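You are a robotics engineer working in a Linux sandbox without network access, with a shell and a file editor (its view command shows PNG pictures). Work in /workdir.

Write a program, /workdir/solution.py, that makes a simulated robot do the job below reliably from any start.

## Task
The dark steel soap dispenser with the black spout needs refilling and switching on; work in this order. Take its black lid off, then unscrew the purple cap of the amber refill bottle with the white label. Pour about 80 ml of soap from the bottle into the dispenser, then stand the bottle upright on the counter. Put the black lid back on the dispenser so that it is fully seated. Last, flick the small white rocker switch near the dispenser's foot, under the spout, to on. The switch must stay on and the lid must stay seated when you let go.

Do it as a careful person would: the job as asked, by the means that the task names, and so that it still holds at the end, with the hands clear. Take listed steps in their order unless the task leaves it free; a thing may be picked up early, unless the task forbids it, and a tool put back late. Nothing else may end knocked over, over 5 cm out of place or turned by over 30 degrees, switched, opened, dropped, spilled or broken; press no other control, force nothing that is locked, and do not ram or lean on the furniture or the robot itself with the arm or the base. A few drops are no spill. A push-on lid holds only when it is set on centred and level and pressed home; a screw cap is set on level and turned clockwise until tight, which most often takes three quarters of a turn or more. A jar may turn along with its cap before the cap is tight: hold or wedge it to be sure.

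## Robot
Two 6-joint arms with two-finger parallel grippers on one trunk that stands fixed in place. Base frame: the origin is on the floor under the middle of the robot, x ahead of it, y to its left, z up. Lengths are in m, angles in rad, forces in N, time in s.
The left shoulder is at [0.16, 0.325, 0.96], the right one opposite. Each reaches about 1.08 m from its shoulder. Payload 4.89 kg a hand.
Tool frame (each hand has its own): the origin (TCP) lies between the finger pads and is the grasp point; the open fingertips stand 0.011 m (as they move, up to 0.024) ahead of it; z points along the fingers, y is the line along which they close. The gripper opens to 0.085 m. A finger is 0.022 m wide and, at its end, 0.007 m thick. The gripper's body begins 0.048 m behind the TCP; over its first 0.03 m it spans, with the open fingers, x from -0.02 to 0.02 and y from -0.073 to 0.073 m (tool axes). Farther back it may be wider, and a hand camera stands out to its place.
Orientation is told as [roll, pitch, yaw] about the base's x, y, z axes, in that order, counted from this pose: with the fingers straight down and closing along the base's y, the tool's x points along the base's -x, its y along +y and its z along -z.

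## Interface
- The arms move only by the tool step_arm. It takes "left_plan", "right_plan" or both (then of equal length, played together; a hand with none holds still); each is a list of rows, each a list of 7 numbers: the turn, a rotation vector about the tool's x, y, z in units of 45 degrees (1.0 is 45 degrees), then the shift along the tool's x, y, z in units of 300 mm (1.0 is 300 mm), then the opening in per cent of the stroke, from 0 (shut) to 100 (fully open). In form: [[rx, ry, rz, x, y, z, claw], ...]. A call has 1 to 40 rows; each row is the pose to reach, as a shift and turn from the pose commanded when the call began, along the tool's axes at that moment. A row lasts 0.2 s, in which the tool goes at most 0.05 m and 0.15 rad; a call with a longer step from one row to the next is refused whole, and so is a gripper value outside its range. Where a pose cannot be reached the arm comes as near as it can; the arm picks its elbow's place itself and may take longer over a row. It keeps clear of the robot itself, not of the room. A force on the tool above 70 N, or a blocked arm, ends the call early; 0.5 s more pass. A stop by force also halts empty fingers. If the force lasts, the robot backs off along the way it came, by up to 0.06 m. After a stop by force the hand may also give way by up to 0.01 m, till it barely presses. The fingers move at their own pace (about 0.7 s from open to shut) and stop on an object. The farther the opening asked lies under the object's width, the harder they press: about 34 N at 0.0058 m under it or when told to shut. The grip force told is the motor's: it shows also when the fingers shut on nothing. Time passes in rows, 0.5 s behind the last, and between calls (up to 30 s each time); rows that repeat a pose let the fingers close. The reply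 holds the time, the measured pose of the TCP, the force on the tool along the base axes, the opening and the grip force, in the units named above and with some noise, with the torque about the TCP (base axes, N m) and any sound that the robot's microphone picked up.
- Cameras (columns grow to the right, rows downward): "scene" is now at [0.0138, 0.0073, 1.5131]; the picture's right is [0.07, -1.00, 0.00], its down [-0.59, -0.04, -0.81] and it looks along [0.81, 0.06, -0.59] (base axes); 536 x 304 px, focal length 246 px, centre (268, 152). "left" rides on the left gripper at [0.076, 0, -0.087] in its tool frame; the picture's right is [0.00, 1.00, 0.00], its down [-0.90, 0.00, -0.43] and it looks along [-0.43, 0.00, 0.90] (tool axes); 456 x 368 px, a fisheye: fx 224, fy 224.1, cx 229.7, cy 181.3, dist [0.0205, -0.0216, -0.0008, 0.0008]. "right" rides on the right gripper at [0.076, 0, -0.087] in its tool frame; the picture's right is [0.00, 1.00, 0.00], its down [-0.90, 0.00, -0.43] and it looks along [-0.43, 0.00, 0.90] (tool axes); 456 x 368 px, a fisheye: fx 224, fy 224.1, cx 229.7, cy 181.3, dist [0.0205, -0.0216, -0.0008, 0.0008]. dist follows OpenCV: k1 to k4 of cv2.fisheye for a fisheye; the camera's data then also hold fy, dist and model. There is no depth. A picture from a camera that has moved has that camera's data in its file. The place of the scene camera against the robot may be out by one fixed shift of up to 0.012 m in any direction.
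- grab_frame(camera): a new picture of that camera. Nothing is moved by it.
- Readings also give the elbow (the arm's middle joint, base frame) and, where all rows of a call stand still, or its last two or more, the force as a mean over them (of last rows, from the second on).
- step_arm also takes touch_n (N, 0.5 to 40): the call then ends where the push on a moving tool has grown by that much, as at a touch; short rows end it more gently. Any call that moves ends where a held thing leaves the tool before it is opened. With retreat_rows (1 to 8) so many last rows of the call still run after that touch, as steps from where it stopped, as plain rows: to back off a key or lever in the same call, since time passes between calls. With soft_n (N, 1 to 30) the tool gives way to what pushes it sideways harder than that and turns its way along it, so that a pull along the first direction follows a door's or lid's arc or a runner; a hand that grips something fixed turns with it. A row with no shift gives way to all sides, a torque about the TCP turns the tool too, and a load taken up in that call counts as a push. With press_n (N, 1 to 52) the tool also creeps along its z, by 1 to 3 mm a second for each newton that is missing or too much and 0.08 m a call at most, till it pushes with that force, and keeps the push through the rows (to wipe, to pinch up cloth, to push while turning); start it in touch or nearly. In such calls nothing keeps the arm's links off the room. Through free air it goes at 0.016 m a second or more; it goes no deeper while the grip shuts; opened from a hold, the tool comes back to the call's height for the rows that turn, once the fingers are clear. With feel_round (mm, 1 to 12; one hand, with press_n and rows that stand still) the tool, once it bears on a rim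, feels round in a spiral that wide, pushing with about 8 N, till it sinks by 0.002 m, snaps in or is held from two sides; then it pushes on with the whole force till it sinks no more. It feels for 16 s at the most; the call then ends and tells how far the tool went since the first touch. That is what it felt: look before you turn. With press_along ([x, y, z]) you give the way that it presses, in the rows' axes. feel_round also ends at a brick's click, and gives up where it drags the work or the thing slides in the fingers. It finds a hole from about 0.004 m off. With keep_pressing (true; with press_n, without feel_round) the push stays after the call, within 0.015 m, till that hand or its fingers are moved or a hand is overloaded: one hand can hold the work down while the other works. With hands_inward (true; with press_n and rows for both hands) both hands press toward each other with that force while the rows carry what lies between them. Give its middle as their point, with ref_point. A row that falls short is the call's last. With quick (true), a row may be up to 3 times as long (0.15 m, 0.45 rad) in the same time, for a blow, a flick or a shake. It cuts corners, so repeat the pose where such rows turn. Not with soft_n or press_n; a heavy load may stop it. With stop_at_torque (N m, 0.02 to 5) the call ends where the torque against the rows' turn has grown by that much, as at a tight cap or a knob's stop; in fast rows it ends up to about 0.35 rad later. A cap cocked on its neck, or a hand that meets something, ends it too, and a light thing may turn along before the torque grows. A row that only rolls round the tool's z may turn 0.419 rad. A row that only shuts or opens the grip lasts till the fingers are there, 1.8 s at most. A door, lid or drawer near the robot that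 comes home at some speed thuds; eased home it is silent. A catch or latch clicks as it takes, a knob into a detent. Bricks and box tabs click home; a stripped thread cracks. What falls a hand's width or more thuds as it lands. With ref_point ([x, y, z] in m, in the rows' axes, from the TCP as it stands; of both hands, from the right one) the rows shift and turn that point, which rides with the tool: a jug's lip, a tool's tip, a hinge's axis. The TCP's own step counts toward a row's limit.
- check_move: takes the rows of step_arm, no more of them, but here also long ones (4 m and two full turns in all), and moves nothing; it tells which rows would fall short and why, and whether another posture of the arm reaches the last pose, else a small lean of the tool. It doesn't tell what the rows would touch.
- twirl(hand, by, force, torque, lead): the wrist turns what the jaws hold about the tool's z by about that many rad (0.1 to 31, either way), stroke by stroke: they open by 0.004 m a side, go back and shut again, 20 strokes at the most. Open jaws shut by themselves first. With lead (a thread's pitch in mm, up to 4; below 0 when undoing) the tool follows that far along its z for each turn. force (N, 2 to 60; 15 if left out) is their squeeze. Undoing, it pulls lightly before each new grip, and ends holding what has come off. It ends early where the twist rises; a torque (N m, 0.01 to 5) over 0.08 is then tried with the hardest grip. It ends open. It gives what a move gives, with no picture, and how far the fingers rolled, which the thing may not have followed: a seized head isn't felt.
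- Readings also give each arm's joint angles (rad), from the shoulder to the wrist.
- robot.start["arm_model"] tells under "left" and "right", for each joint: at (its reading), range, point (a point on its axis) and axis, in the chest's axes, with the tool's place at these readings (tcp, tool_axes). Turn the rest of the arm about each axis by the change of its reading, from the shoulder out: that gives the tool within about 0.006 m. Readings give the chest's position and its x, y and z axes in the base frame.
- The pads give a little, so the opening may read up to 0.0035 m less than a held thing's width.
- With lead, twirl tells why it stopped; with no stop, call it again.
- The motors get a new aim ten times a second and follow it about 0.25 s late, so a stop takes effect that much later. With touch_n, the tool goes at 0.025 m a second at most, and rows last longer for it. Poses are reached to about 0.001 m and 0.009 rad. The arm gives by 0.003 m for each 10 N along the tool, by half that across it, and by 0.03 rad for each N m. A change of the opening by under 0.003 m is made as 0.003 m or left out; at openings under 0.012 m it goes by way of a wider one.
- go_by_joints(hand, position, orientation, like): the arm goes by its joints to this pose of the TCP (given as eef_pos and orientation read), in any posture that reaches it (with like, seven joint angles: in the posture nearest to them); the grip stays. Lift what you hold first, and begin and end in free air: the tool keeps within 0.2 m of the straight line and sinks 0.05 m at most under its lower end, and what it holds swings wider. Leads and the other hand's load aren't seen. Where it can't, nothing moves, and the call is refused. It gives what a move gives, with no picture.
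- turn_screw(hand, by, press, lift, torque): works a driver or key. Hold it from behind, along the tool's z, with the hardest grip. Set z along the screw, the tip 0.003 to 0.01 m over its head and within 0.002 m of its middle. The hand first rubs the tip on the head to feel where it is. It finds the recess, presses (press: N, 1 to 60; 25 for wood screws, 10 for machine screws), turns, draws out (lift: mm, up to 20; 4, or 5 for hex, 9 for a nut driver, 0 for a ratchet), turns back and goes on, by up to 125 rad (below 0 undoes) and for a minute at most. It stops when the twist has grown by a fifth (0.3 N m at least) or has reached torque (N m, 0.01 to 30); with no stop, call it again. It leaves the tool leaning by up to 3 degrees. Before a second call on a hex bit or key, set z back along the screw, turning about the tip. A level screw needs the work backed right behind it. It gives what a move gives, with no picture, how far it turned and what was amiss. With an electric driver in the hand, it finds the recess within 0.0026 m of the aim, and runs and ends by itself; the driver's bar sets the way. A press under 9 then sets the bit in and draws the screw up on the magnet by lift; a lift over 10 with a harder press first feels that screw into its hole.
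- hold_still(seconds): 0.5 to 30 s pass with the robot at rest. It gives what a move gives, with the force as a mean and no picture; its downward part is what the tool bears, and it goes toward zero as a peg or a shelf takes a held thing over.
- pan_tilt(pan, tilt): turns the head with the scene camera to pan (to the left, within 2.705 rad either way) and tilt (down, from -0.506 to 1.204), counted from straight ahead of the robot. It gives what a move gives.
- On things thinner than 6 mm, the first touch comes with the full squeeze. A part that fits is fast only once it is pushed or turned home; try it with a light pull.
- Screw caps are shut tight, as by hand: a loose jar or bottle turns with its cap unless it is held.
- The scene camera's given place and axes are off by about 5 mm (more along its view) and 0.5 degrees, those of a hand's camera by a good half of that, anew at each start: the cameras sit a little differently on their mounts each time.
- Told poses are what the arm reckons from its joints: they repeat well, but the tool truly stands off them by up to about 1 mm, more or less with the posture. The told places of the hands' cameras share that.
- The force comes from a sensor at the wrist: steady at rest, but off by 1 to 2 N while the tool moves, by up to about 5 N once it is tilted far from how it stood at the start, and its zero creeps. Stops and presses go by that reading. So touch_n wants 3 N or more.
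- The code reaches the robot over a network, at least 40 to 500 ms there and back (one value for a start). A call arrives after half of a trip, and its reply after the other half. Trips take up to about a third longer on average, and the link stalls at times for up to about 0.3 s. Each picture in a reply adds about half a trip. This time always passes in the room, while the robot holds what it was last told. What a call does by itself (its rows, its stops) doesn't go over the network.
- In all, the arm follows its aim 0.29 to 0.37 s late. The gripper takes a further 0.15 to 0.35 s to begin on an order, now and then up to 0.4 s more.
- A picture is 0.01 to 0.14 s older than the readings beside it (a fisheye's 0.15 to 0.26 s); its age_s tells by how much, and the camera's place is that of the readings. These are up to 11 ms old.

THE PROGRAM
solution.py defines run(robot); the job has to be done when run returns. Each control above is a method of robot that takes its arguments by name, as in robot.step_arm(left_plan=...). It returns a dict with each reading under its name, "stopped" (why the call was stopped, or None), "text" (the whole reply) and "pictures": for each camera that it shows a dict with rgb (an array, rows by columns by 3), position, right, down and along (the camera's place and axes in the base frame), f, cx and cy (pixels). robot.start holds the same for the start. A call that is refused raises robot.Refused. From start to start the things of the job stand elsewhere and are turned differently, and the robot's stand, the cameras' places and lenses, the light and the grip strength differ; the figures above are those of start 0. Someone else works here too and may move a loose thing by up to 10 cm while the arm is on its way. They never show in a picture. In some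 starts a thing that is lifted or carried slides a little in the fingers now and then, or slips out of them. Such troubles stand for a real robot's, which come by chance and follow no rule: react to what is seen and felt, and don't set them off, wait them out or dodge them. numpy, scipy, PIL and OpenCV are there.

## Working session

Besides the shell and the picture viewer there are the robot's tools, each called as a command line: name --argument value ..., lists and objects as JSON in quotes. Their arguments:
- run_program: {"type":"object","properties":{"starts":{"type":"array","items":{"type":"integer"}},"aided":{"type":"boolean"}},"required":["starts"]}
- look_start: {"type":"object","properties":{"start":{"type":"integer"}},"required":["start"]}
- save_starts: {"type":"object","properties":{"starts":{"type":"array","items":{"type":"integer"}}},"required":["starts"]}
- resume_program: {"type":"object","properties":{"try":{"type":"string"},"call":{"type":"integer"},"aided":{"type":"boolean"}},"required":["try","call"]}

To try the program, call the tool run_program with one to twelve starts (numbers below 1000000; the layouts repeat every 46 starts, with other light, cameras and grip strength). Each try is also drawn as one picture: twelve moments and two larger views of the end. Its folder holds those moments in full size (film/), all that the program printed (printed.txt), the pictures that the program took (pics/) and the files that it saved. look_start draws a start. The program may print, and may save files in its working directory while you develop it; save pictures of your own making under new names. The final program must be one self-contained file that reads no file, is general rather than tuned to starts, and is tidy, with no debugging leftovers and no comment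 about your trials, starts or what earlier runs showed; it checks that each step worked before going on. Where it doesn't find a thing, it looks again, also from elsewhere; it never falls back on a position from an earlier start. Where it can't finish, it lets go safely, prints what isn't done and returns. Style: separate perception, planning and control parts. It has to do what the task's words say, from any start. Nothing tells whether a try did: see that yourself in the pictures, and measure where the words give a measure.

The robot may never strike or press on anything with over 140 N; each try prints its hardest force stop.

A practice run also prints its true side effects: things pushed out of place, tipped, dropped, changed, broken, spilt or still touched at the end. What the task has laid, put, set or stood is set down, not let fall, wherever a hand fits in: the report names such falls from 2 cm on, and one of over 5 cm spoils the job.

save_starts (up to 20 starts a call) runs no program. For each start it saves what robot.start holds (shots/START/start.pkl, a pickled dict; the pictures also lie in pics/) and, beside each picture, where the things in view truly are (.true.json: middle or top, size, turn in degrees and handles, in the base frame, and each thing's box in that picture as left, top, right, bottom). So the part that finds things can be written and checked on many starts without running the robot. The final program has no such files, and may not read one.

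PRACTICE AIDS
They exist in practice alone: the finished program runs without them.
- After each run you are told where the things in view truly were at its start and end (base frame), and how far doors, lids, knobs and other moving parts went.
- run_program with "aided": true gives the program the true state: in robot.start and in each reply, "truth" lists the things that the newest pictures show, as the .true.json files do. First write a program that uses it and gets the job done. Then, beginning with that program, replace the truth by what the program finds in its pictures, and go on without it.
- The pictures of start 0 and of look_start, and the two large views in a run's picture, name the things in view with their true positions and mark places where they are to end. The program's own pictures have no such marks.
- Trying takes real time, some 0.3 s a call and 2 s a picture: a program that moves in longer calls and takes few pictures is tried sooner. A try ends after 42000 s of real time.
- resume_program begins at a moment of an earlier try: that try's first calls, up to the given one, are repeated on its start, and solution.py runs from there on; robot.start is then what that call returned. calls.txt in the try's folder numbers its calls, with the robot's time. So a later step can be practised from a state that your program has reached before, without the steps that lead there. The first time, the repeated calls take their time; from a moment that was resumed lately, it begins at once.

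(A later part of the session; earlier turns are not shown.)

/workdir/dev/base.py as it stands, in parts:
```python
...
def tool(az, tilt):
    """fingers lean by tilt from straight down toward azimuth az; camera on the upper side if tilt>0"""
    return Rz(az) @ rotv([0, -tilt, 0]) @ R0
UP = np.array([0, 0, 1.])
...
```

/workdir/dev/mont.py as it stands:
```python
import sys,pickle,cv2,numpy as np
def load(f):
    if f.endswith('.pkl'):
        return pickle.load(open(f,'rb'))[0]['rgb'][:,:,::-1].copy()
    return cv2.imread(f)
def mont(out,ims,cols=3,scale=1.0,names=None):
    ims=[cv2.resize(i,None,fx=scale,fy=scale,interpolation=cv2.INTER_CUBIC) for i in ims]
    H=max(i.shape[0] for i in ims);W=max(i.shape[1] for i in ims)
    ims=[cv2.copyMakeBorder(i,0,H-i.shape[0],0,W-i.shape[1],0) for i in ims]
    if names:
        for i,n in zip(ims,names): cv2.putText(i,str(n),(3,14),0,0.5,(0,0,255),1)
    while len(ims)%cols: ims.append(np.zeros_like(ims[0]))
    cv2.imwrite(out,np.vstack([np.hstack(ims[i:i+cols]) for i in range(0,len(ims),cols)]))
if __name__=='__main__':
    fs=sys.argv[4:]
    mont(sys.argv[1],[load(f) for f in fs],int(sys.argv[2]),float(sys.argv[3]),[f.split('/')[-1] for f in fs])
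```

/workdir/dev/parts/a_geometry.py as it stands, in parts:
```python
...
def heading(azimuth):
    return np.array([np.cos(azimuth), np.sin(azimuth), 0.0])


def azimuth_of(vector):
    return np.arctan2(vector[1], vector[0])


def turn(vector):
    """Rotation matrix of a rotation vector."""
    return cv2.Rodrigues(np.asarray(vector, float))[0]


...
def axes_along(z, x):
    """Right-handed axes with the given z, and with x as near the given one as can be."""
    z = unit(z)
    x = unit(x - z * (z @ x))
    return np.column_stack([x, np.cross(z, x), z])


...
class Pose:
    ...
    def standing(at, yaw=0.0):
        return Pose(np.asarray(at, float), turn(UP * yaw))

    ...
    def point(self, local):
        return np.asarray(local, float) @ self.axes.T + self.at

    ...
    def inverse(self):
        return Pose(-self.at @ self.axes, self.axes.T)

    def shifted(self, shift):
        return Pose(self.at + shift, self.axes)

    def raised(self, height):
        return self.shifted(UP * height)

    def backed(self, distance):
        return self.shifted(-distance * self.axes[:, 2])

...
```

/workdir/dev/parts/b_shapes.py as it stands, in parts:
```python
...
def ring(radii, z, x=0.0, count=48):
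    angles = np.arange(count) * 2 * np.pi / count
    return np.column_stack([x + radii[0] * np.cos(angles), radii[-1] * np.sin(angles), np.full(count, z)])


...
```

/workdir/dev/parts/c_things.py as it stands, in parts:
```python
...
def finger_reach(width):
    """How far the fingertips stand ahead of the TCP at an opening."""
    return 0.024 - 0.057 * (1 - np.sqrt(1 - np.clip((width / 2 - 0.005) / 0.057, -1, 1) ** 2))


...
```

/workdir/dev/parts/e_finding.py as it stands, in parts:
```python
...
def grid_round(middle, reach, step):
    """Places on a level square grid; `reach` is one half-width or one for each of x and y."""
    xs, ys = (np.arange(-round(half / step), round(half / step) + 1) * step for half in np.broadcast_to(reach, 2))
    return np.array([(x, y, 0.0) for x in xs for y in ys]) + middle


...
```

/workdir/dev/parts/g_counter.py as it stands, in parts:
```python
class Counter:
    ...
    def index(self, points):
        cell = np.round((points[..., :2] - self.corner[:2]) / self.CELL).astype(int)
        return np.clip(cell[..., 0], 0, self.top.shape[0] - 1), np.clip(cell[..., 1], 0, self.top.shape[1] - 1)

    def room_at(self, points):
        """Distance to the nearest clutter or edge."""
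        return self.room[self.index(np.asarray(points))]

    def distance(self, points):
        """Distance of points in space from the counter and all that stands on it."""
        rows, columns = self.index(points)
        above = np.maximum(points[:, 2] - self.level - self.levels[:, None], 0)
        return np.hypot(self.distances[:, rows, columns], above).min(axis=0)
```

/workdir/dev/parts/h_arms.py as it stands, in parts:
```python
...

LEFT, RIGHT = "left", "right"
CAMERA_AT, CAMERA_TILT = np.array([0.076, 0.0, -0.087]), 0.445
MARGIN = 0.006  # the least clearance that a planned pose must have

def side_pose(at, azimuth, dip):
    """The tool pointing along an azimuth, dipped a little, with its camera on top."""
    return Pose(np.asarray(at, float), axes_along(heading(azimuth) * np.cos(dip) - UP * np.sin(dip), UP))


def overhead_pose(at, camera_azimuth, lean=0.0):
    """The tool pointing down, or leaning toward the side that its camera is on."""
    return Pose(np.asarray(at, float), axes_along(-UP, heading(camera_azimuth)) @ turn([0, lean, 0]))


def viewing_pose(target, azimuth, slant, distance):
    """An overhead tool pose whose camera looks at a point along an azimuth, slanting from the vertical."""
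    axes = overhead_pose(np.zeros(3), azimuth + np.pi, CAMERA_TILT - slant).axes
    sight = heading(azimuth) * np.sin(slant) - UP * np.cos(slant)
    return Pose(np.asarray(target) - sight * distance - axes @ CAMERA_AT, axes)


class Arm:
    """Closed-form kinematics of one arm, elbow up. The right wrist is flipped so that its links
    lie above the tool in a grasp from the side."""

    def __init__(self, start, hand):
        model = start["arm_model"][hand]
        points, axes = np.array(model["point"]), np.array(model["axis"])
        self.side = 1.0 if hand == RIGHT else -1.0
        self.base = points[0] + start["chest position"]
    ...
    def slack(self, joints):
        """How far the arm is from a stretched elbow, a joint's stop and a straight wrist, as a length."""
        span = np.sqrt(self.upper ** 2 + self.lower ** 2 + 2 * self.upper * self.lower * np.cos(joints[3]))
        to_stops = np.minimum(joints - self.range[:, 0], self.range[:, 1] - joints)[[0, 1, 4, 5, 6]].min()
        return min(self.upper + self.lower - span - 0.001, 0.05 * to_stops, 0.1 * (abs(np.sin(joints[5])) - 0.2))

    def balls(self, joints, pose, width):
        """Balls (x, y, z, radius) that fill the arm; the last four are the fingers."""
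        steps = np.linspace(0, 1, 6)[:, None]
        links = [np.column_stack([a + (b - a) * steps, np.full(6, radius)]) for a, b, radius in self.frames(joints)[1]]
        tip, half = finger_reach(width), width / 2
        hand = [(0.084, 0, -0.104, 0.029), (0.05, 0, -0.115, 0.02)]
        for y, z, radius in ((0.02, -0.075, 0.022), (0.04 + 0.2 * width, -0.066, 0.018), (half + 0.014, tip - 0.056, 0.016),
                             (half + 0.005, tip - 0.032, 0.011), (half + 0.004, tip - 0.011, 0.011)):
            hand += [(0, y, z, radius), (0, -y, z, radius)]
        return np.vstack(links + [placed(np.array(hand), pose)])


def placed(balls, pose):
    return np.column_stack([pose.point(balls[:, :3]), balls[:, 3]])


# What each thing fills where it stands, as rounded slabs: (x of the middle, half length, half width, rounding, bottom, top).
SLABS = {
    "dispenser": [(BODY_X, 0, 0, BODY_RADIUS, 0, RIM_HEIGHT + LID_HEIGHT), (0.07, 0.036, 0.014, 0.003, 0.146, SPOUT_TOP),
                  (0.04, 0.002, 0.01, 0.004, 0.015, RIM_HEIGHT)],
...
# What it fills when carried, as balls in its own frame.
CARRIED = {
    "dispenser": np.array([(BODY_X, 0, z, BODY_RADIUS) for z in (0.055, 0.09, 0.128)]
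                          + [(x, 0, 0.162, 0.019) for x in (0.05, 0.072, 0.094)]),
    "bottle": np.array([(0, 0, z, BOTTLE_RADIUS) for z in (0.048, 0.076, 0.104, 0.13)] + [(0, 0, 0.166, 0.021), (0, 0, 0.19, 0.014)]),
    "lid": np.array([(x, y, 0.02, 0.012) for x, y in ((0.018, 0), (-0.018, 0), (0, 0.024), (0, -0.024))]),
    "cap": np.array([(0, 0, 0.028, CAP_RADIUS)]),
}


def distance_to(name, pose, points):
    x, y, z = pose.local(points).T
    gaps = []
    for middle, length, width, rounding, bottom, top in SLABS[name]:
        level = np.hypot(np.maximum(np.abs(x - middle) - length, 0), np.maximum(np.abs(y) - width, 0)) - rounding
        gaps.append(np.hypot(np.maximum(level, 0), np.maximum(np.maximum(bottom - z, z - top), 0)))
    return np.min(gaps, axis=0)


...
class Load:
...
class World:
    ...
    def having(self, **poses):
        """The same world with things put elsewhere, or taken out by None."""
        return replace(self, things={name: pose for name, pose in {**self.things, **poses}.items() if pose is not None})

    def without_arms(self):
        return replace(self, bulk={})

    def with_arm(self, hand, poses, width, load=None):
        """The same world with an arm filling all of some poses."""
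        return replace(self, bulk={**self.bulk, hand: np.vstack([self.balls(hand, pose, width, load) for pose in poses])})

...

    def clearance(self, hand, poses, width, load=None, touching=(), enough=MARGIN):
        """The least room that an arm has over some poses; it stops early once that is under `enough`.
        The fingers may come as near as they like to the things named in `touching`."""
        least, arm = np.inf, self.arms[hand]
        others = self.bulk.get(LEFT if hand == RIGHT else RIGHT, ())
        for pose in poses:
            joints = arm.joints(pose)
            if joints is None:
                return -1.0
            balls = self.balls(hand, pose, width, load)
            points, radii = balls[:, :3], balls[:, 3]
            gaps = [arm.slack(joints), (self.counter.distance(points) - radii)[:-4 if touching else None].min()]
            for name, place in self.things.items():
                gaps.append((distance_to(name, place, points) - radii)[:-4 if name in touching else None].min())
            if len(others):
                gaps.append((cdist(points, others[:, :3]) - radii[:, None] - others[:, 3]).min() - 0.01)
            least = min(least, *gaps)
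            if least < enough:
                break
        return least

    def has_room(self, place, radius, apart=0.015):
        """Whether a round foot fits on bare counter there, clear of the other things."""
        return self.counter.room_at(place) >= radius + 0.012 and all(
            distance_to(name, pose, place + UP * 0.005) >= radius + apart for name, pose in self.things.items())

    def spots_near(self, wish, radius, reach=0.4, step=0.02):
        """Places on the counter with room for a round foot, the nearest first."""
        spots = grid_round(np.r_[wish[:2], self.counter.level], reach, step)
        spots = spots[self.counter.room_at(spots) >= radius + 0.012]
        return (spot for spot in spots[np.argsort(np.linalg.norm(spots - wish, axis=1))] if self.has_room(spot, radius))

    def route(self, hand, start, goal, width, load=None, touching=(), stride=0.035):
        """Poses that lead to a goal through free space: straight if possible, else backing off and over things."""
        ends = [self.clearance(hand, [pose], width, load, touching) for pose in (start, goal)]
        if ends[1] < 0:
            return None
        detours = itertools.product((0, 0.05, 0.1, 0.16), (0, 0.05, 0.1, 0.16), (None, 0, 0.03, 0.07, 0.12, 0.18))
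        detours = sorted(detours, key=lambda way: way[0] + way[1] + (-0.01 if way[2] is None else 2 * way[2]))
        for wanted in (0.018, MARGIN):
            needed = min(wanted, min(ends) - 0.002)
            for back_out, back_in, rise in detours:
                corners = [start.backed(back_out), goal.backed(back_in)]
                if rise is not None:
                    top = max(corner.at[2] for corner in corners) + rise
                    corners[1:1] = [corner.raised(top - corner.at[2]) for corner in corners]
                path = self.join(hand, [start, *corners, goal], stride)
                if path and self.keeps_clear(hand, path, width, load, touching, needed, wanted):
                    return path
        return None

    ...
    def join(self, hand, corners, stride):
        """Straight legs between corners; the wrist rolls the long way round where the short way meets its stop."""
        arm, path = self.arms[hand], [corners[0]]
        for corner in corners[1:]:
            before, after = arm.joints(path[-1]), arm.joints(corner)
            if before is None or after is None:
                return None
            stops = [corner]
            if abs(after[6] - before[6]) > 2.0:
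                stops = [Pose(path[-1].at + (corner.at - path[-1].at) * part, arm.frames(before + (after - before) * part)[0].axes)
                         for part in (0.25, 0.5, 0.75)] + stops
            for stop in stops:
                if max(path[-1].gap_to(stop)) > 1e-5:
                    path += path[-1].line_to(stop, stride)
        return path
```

View /workdir/v/m.png

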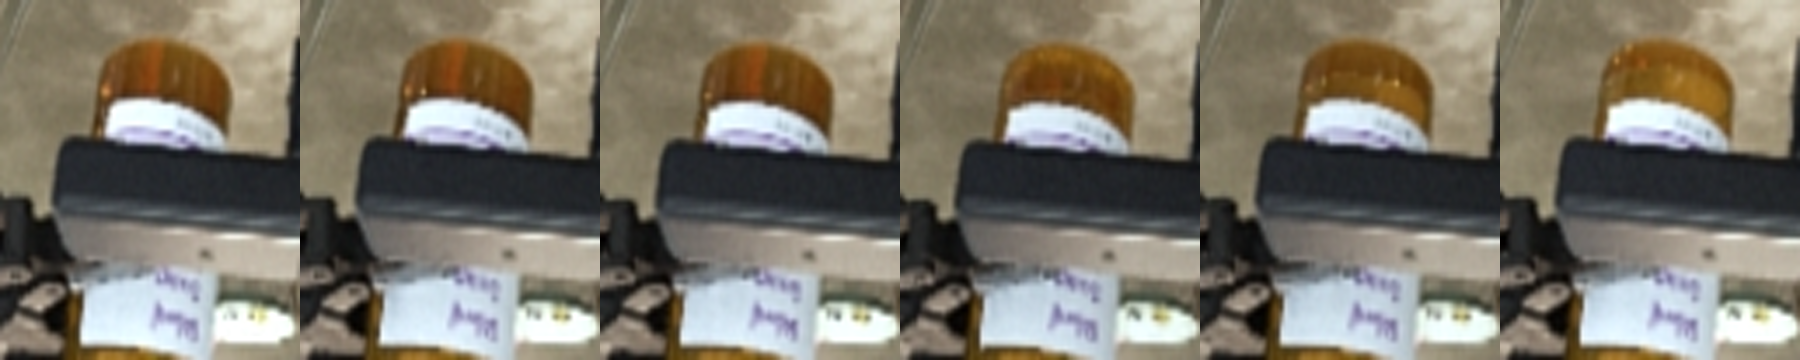

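```bash
cd /workdir/dev; python3 - <<'E'
import re
p='parts/h_arms.py'; s=open(p).read()
s=s.replace('''LEFT, RIGHT = "left", "right"
''','''LEFT, RIGHT = "left", "right"
OTHER = {LEFT: RIGHT, RIGHT: LEFT}
''')
s=s.replace("hand = [(0.084, 0, -0.104, 0.029), (0.05, 0, -0.115, 0.02)]","hand = [(0.084, 0, -0.102, 0.031), (0.05, 0, -0.115, 0.02)]")
s=s.replace('''def placed(balls, pose):
    return np.column_stack([pose.point(balls[:, :3]), balls[:, 3]])
''','''def placed(balls, pose):
    return np.column_stack([pose.point(balls[:, :3]), balls[:, 3]])


def foot_balls(radii, x=0.0, size=0.007):
    return [(*point, size) for point in ring(np.subtract(radii, size), size, x, count=8)]
''')
a=s.index('CARRIED = {'); b=s.index('def distance_to')
s=s[:a]+'''CARRIED = {
    "dispenser": np.array([(BODY_X, 0, z, BODY_RADIUS) for z in (0.04, 0.07, 0.1, 0.13)] + foot_balls([BODY_RADIUS], BODY_X)
                          + [(x, 0, 0.162, 0.019) for x in (0.05, 0.072, 0.094)]),
    "bottle": np.array([(0, 0, z, BOTTLE_RADIUS) for z in (0.04, 0.07, 0.1, 0.13)] + foot_balls([BOTTLE_RADIUS])
                       + [(0, 0, 0.166, 0.021), (0, 0, 0.19, 0.014)]),
    "lid": np.array(foot_balls(LID_RADII)),
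    "cap": np.array(foot_balls([CAP_RADIUS])),
}
FOOT_RADIUS = {"dispenser": 0.046, "bottle": BOTTLE_RADIUS, "lid": LID_RADII[1], "cap": CAP_RADIUS}


'''+s[b:]
a=s.index('    def clearance('); b=s.index('    def route(')
s=s[:a]+'''    def clearance(self, hand, poses, width, load=None, touching=(), enough=MARGIN):
        """The least room that an arm has over some poses; it stops early once that is under `enough`.
        The fingers may come as near as they like to the things named in `touching`, and a load to the bare counter."""
        least, arm, others = np.inf, self.arms[hand], self.bulk.get(OTHER[hand], ())
        first = len(CARRIED[load.name]) if load else 0
        for pose in poses:
            joints = arm.joints(pose)
            if joints is None:
                return -1.0
            balls = self.balls(hand, pose, width, load)
            points, radii = balls[:, :3], balls[:, 3]
            over_top, from_clutter = self.counter.distance(points) - radii
            gaps = [arm.slack(joints), over_top[first:-4 if touching else None].min(), from_clutter.min()]
            for name, place in self.things.items():
                gaps.append((distance_to(name, place, points) - radii)[:-4 if name in touching else None].min())
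            if len(others):
                gaps.append((cdist(points, others[:, :3]) - radii[:, None] - others[:, 3]).min() - 0.005)
            least = min(least, *gaps)
            if least < enough:
                break
        return least

    def spots_for(self, name, wish, clear_of=(), reach=0.45, step=0.02):
        """Places on bare counter where a thing can stand clear of the others and of some balls, the nearest first."""
        spots = grid_round(np.r_[wish[:2], self.counter.level], reach, step)
        spots = spots[self.counter.room_at(spots) >= FOOT_RADIUS[name] + 0.012]
        for spot in spots[np.argsort(np.linalg.norm(spots - wish, axis=1))]:
            own = placed(CARRIED[name][np.abs(CARRIED[name][:, 0]) < BODY_RADIUS], Pose(spot))
            gaps = [(distance_to(other, pose, own[:, :3]) - own[:, 3]).min() for other, pose in self.things.items() if other != name]
            if len(clear_of):
                gaps.append((cdist(own[:, :3], clear_of[:, :3]) - own[:, 3:] - clear_of[:, 3]).min())
            if min(gaps, default=1.0) >= 0.025:
                yield spot

'''+s[b:]
s=s.replace('''            if abs(after[6] - before[6]) > 2.0:''','''            if abs(after[6] - before[6]) > 2.0:''')
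open(p,'w').write(s)
p='parts/g_counter.py'; s=open(p).read()
s=s.replace('''        """Distance of points in space from the counter and all that stands on it."""''','''        """Distances of points in space from the counter's top, and from the clutter on it."""''')
s=s.replace('''        return np.hypot(self.distances[:, rows, columns], above).min(axis=0)''','''        distances = np.hypot(self.distances[:, rows, columns], above)
        return np.array([distances[0], distances[1:].min(axis=0)])''')
open(p,'w').write(s)
E
cat > parts/i_plans.py <<'E'


# ======================================================================================
# Planning: grasps, places and the paths of the single steps
# ======================================================================================

AMPLE = 0.015  # clearance beyond which one pose is as good as another
STANDOFF, LIFT = 0.10, 0.008
LID_SEAT = Pose(UP * RIM_HEIGHT)
GRIP_WIDTH = {"dispenser": 0.072, "bottle": 0.063, "lid": 0.0684, "cap": 0.033}
STEADYING_GRIP = (0.068, deg(8))  # height of the TCP over the counter, and dip of the tool
BOTTLE_GRIP = (0.10, deg(5))
BODY_GRIP_HEIGHT, CAP_GRIP_HEIGHT, CAP_STANDOFF = 0.134, 0.2075, 0.045
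POKE_HEIGHT, POKE_CORNER = 0.042, np.array([0.010, 0.006, 0.022])


def either_way(*degrees):
    return deg([0, *(sign * angle for angle in degrees for sign in (1, -1))])


def way_in(grasp, standoff=STANDOFF):
    return [grasp.backed(distance) for distance in np.linspace(0, standoff, 5)]


def roomiest(candidates, room):
    """The first candidate with ample room; else one with about the most; None if none has enough."""
    best, needed = None, MARGIN
    for candidate in candidates:
        found = room(candidate)
        if found >= AMPLE:
            return candidate
        if found >= needed:
            best, needed = candidate, found + 0.002
    return best


def grasp_room(world, hand, name, grasp, standoff=STANDOFF):
    return world.clearance(hand, way_in(grasp, standoff), WIDE_OPEN, touching=[name])


def setting_room(world, hand, load, place):
    """Room for setting a load down at a place and drawing the open hand back."""
    grasp = place @ load.seat.inverse()
    carried = world.having(**{load.name: None}).clearance(hand, [grasp.raised(LIFT)], GRIP_WIDTH[load.name], load, [load.name])
    return carried if carried < MARGIN else min(carried, grasp_room(world.having(**{load.name: place}), hand, load.name, grasp))


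def side_grasps(world, foot, height, dip):
    bearing = world.arms[RIGHT].bearing(foot)
    return [side_pose(foot + UP * height, bearing + swing, dip) for swing in either_way(10, 20, 30, 40, 50, 60, 70, 80)]


def lid_grips(lid):
    """Grips on the ends of the oval lid that keep the fingertips a little above its underside."""
    reach = finger_reach(GRIP_WIDTH["lid"])
    return [overhead_pose(lid.at + UP * 0.009, lid.yaw + side, lean).backed(reach + (0.011 * abs(np.sin(lean)) - 0.005) / np.cos(lean))
            for lean in either_way(10, 20, 30) for side in (np.pi, 0.0)]


def body_grips(dispenser):
    """Grips from above on the dispenser's body, with the spout between the fingers."""
    return [overhead_pose(dispenser.point((BODY_X, 0, BODY_GRIP_HEIGHT)), dispenser.yaw + side + swing, lean)
            for lean in either_way(15, 28) for swing in either_way(25) for side in (np.pi, 0.0)]


def plan_lid_pull(world):
    return roomiest(lid_grips(world.things["dispenser"] @ LID_SEAT), lambda grip: grasp_room(world, LEFT, "dispenser", grip))


def plan_steadying(world):
    """A side grasp on the dispenser that leaves the other hand room at the lid."""
    def room(grasp):
        own = grasp_room(world.without_arms(), RIGHT, "dispenser", grasp)
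        return own if own >= MARGIN and plan_lid_pull(world.with_arm(RIGHT, [grasp], GRIP_WIDTH["dispenser"])) else -1.0

    return roomiest(side_grasps(world, world.things["dispenser"].point((BODY_X, 0, 0)), *STEADYING_GRIP), room)


def plan_lid_pick(world):
    """A grip on the lid where it lies that also serves to put it on."""
    lid, seated = world.things["lid"], world.things["dispenser"] @ LID_SEAT
    return roomiest(lid_grips(lid), lambda grip: min(grasp_room(world, LEFT, "lid", grip),
                                                     grasp_room(world, LEFT, "dispenser", seated @ lid.inverse() @ grip)))


def plan_bottle_grasp(world):
    return roomiest(side_grasps(world, world.things["bottle"].at, *BOTTLE_GRIP), lambda grasp: grasp_room(world, RIGHT, "bottle", grasp))


def plan_twist(world):
    """A grip on the cap from which the wrist can roll all the way round."""
    bottle = world.things["bottle"]
    bearing = world.arms[LEFT].bearing(bottle.at)
    grips = [Pose(bottle.point(UP * CAP_GRIP_HEIGHT), axes_along(-bottle.axes[:, 2], -heading(bearing + roll))) for roll in either_way(50, 100, 140)]
    fits = grasp_room(world, LEFT, "bottle", grips[0], CAP_STANDOFF) >= MARGIN
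    return grips[0] if fits and world.clearance(LEFT, grips, 0.05, touching=["bottle"]) >= MARGIN else None


def bottle_places(world, load, spot):
    """The held bottle upright on a spot, for each direction that the hand may come from."""
    return [Pose.standing(spot, azimuth_of(grasp.axes[:, 2]) - azimuth_of(load.seat.axes[2])) for grasp in side_grasps(world, spot, 0, 0)]


def plan_bottle_place(world, load, spots, suits=lambda world: True):
    """The first of some spots on which the held bottle can be stood, and which suits what follows."""
    for spot in spots:
        if suits(world.without_arms().having(bottle=Pose(spot))):
            place = roomiest(bottle_places(world, load, spot), lambda place: setting_room(world, RIGHT, load, place))
            if place and suits(world.having(bottle=place).with_arm(RIGHT, [place @ load.seat.inverse()], GRIP_WIDTH["bottle"])):
                return place
    return None


def plan_rest(world, load, now, wish, clear_of):
    """A place on the counter near `wish` for the lid or the cap, turned about as it is."""
    places = (Pose.standing(spot, now.yaw + swing) for spot in world.spots_for(load.name, wish, clear_of) for swing in either_way(45))
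    return roomiest(itertools.islice(places, 600), lambda place: setting_room(world, LEFT, load, place))


def plan_body_grip(world, goal):
    """A grip with which the dispenser can be taken up where it stands and set down at a goal."""
    here = world.things["dispenser"]
    return roomiest(body_grips(here), lambda grip: carrying_room(world, grip, goal))


def carrying_room(world, grip, goal):
    load, arm = Load("dispenser", grip.inverse() @ world.things["dispenser"]), world.arms[LEFT]
    room = grasp_room(world, LEFT, "dispenser", grip)
    room = room if room < MARGIN else min(room, setting_room(world, LEFT, load, goal))
    return room if room >= MARGIN and abs(arm.joints(grip)[6] - arm.joints(goal @ load.seat.inverse())[6]) < np.pi else -1.0


def plan_dispenser_place(world, needs):
    """The nearest place to which the dispenser can be moved so that all the planners in `needs` find a way."""
    here = world.things["dispenser"]
    for spot in itertools.islice(world.spots_for("dispenser", here.at, step=0.03), 150):
        for swing in either_way(45, 90):
            place = Pose.standing(spot, here.yaw + swing)
            farther = place.shifted(0.015 * heading(world.arms[RIGHT].bearing(spot)))
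            if all(need(world.having(dispenser=pose, bottle=None)) for pose in (farther, place) for need in needs) and plan_body_grip(world, place):
                return place
    return None


@dataclass(frozen=True)
class Pour:
    """A way to pour: the hand points along `azimuth` and rolls so that the mouth goes to its left (`side` 1) or right (-1)."""
    azimuth: float
    side: int
    rise: float

    def pose(self, dispenser, seat, tilt):
        toward = heading(self.azimuth + self.side * np.pi / 2)
        axes = turn(np.cross(UP, toward) * tilt) @ turn(UP * (self.azimuth - azimuth_of(seat.axes[2])))
        height = RIM_HEIGHT + 0.046 + self.rise + 0.05 * max(np.cos(tilt), 0)
        mouth = dispenser.point((BODY_X, 0, height)) - toward * np.interp(tilt, deg([0, 40, 60, 70]), [0.14, 0.08, 0.02, 0.003])
        return Pose(mouth - axes[:, 2] * MOUTH_HEIGHT, axes) @ seat.inverse()

    def sweep(self, dispenser, seat):
        return [self.pose(dispenser, seat, tilt) for tilt in deg([100, 0, 125, 80, 60, 40, 20])]


def plan_pour(world, load=None):
    load = load or Load("bottle", side_pose(UP * BOTTLE_GRIP[0], 0.0, BOTTLE_GRIP[1]).inverse())
    world, dispenser = world.having(bottle=None).without_arms(), world.things["dispenser"]
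    bearing = world.arms[RIGHT].bearing(dispenser.at)
    pours = [Pour(bearing + swing, side, rise) for rise in (0.0, 0.016) for side in (1, -1) for swing in either_way(15, 30, 45, 60)]
    for pour in pours:
        if world.clearance(RIGHT, pour.sweep(dispenser, load.seat), GRIP_WIDTH["bottle"], load, enough=0.008) >= 0.008:
            return pour
    return None


@dataclass(frozen=True)
class Poke:
    """A push on the rocker's upper half with one corner of the shut fingers. The hand comes from the side, at
    `angle` to the push, so that it is never under the spout, whose sensor would let soap out."""
    angle: float

    def pose(self, dispenser, depth=0.0, height=POKE_HEIGHT):
        inward = -dispenser.axes[:, 0]
        axes = turn(np.cross(UP, inward) * deg(14)) @ side_pose(UP, azimuth_of(inward) + self.angle, deg(8)).axes
        return Pose(dispenser.point((SWITCH_X - depth, 0, height)) - axes @ (POKE_CORNER * [1, np.sign(self.angle), 1]), axes)

    def ready(self, dispenser):
        return self.pose(dispenser, -0.013)

    def sweep(self, dispenser):
        return way_in(self.ready(dispenser), 0.07) + [self.pose(dispenser)]


def plan_poke(world):
    return roomiest([Poke(deg(angle)) for angle in (68, -68, 58, -58, 78, -78)],
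                    lambda poke: world.clearance(RIGHT, poke.sweep(world.things["dispenser"]), 0.0, touching=["dispenser"]))


def plan_switching(world, grips=None):
    """The grip that holds the dispenser, the place and turn at which the switch can be reached, and the poke."""
    world, here = world.without_arms(), world.things["dispenser"]
    grips = grips or [grip for grip in body_grips(here) if grasp_room(world, LEFT, "dispenser", grip) >= MARGIN]
    spots = itertools.chain([here.at], itertools.islice(world.spots_for("dispenser", here.at, step=0.04), 60))
    for spot, swing in itertools.product(spots, either_way(*range(15, 166, 15))):
        place = Pose.standing(spot, here.yaw + swing)
        moved = world.having(dispenser=place)
        if plan_poke(moved):
            for grip in grips:
                if carrying_room(world, grip, place) >= MARGIN:
                    poke = plan_poke(moved.with_arm(LEFT, [place @ here.inverse() @ grip], GRIP_WIDTH["dispenser"]))
                    if poke:
                        return grip, place, poke
    return None


def plan_looks(world, hand, target, distance, slant):
    """Poses from which a hand's camera has a free sight of a point, from all round; those from the arm's own side first."""
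    bearing, looks = world.arms[hand].bearing(target), []
    for swing in either_way(25, 50, 75, 100):
        pose = viewing_pose(target, bearing + swing, slant, distance) if hand == LEFT else side_viewing_pose(target, bearing + swing, slant, distance)
        sight = np.linspace(pose.point(CAMERA_AT), target, 12)[:-3]
        blocks = [distance_to(name, place, sight).min() for name, place in world.things.items()]
        blocks += [(cdist(sight, balls[:, :3]) - balls[:, 3]).min() for owner, balls in world.bulk.items() if owner != hand]
        if min(blocks, default=1.0) > 0.004 and world.clearance(hand, [pose], WIDE_OPEN, enough=AMPLE) >= AMPLE:
            looks.append(pose)
    return looks
E
python3 - <<'E'
p='/workdir/dev/parts/h_arms.py'; s=open(p).read()
s=s.replace('''class Arm:''','''def side_viewing_pose(target, azimuth, slant, distance):
    """The same sight with the camera on top of the tool."""
    axes = side_pose(UP, azimuth, np.pi / 2 - slant - CAMERA_TILT).axes
    sight = heading(azimuth) * np.sin(slant) - UP * np.cos(slant)
    return Pose(np.asarray(target) - sight * distance - axes @ CAMERA_AT, axes)


class Arm:''')
open(p,'w').write(s)
E
cat > /tmp/t.py <<'E'
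exec(open('/workdir/dev/lib.py').read())
s=pickle.load(open('/workdir/shots/0/start.pkl','rb'))
arms={h:Arm(s,h) for h in OTHER}
for nm,p in (('v',viewing_pose((.54,.22,1.32),0,deg(48),0)),('sv',side_viewing_pose((.54,.22,1.32),0,deg(48),0)),('r',side_pose((.56,-.32,1.15),deg(15),deg(15)))): print(nm,p.at,p.axes,p.point(CAMERA_AT))
E
python3 /tmp/t.py
```

```text
v [0.6435 0.22   1.2687] [[-0.9239  0.      0.3827]
 [ 0.      1.     -0.    ]
 [-0.3827  0.     -0.9239]] [0.54 0.22 1.32]
sv [0.6018 0.22   1.2224] [[ 0.2841  0.      0.9588]
 [ 0.     -1.      0.    ]
 [ 0.9588  0.     -0.2841]] [0.54 0.22 1.32]
r [ 0.56 -0.32  1.15] [[ 0.25    0.2588  0.933 ]
 [ 0.067  -0.9659  0.25  ]
 [ 0.9659  0.     -0.2588]] [ 0.4978 -0.3367  1.2459]
```

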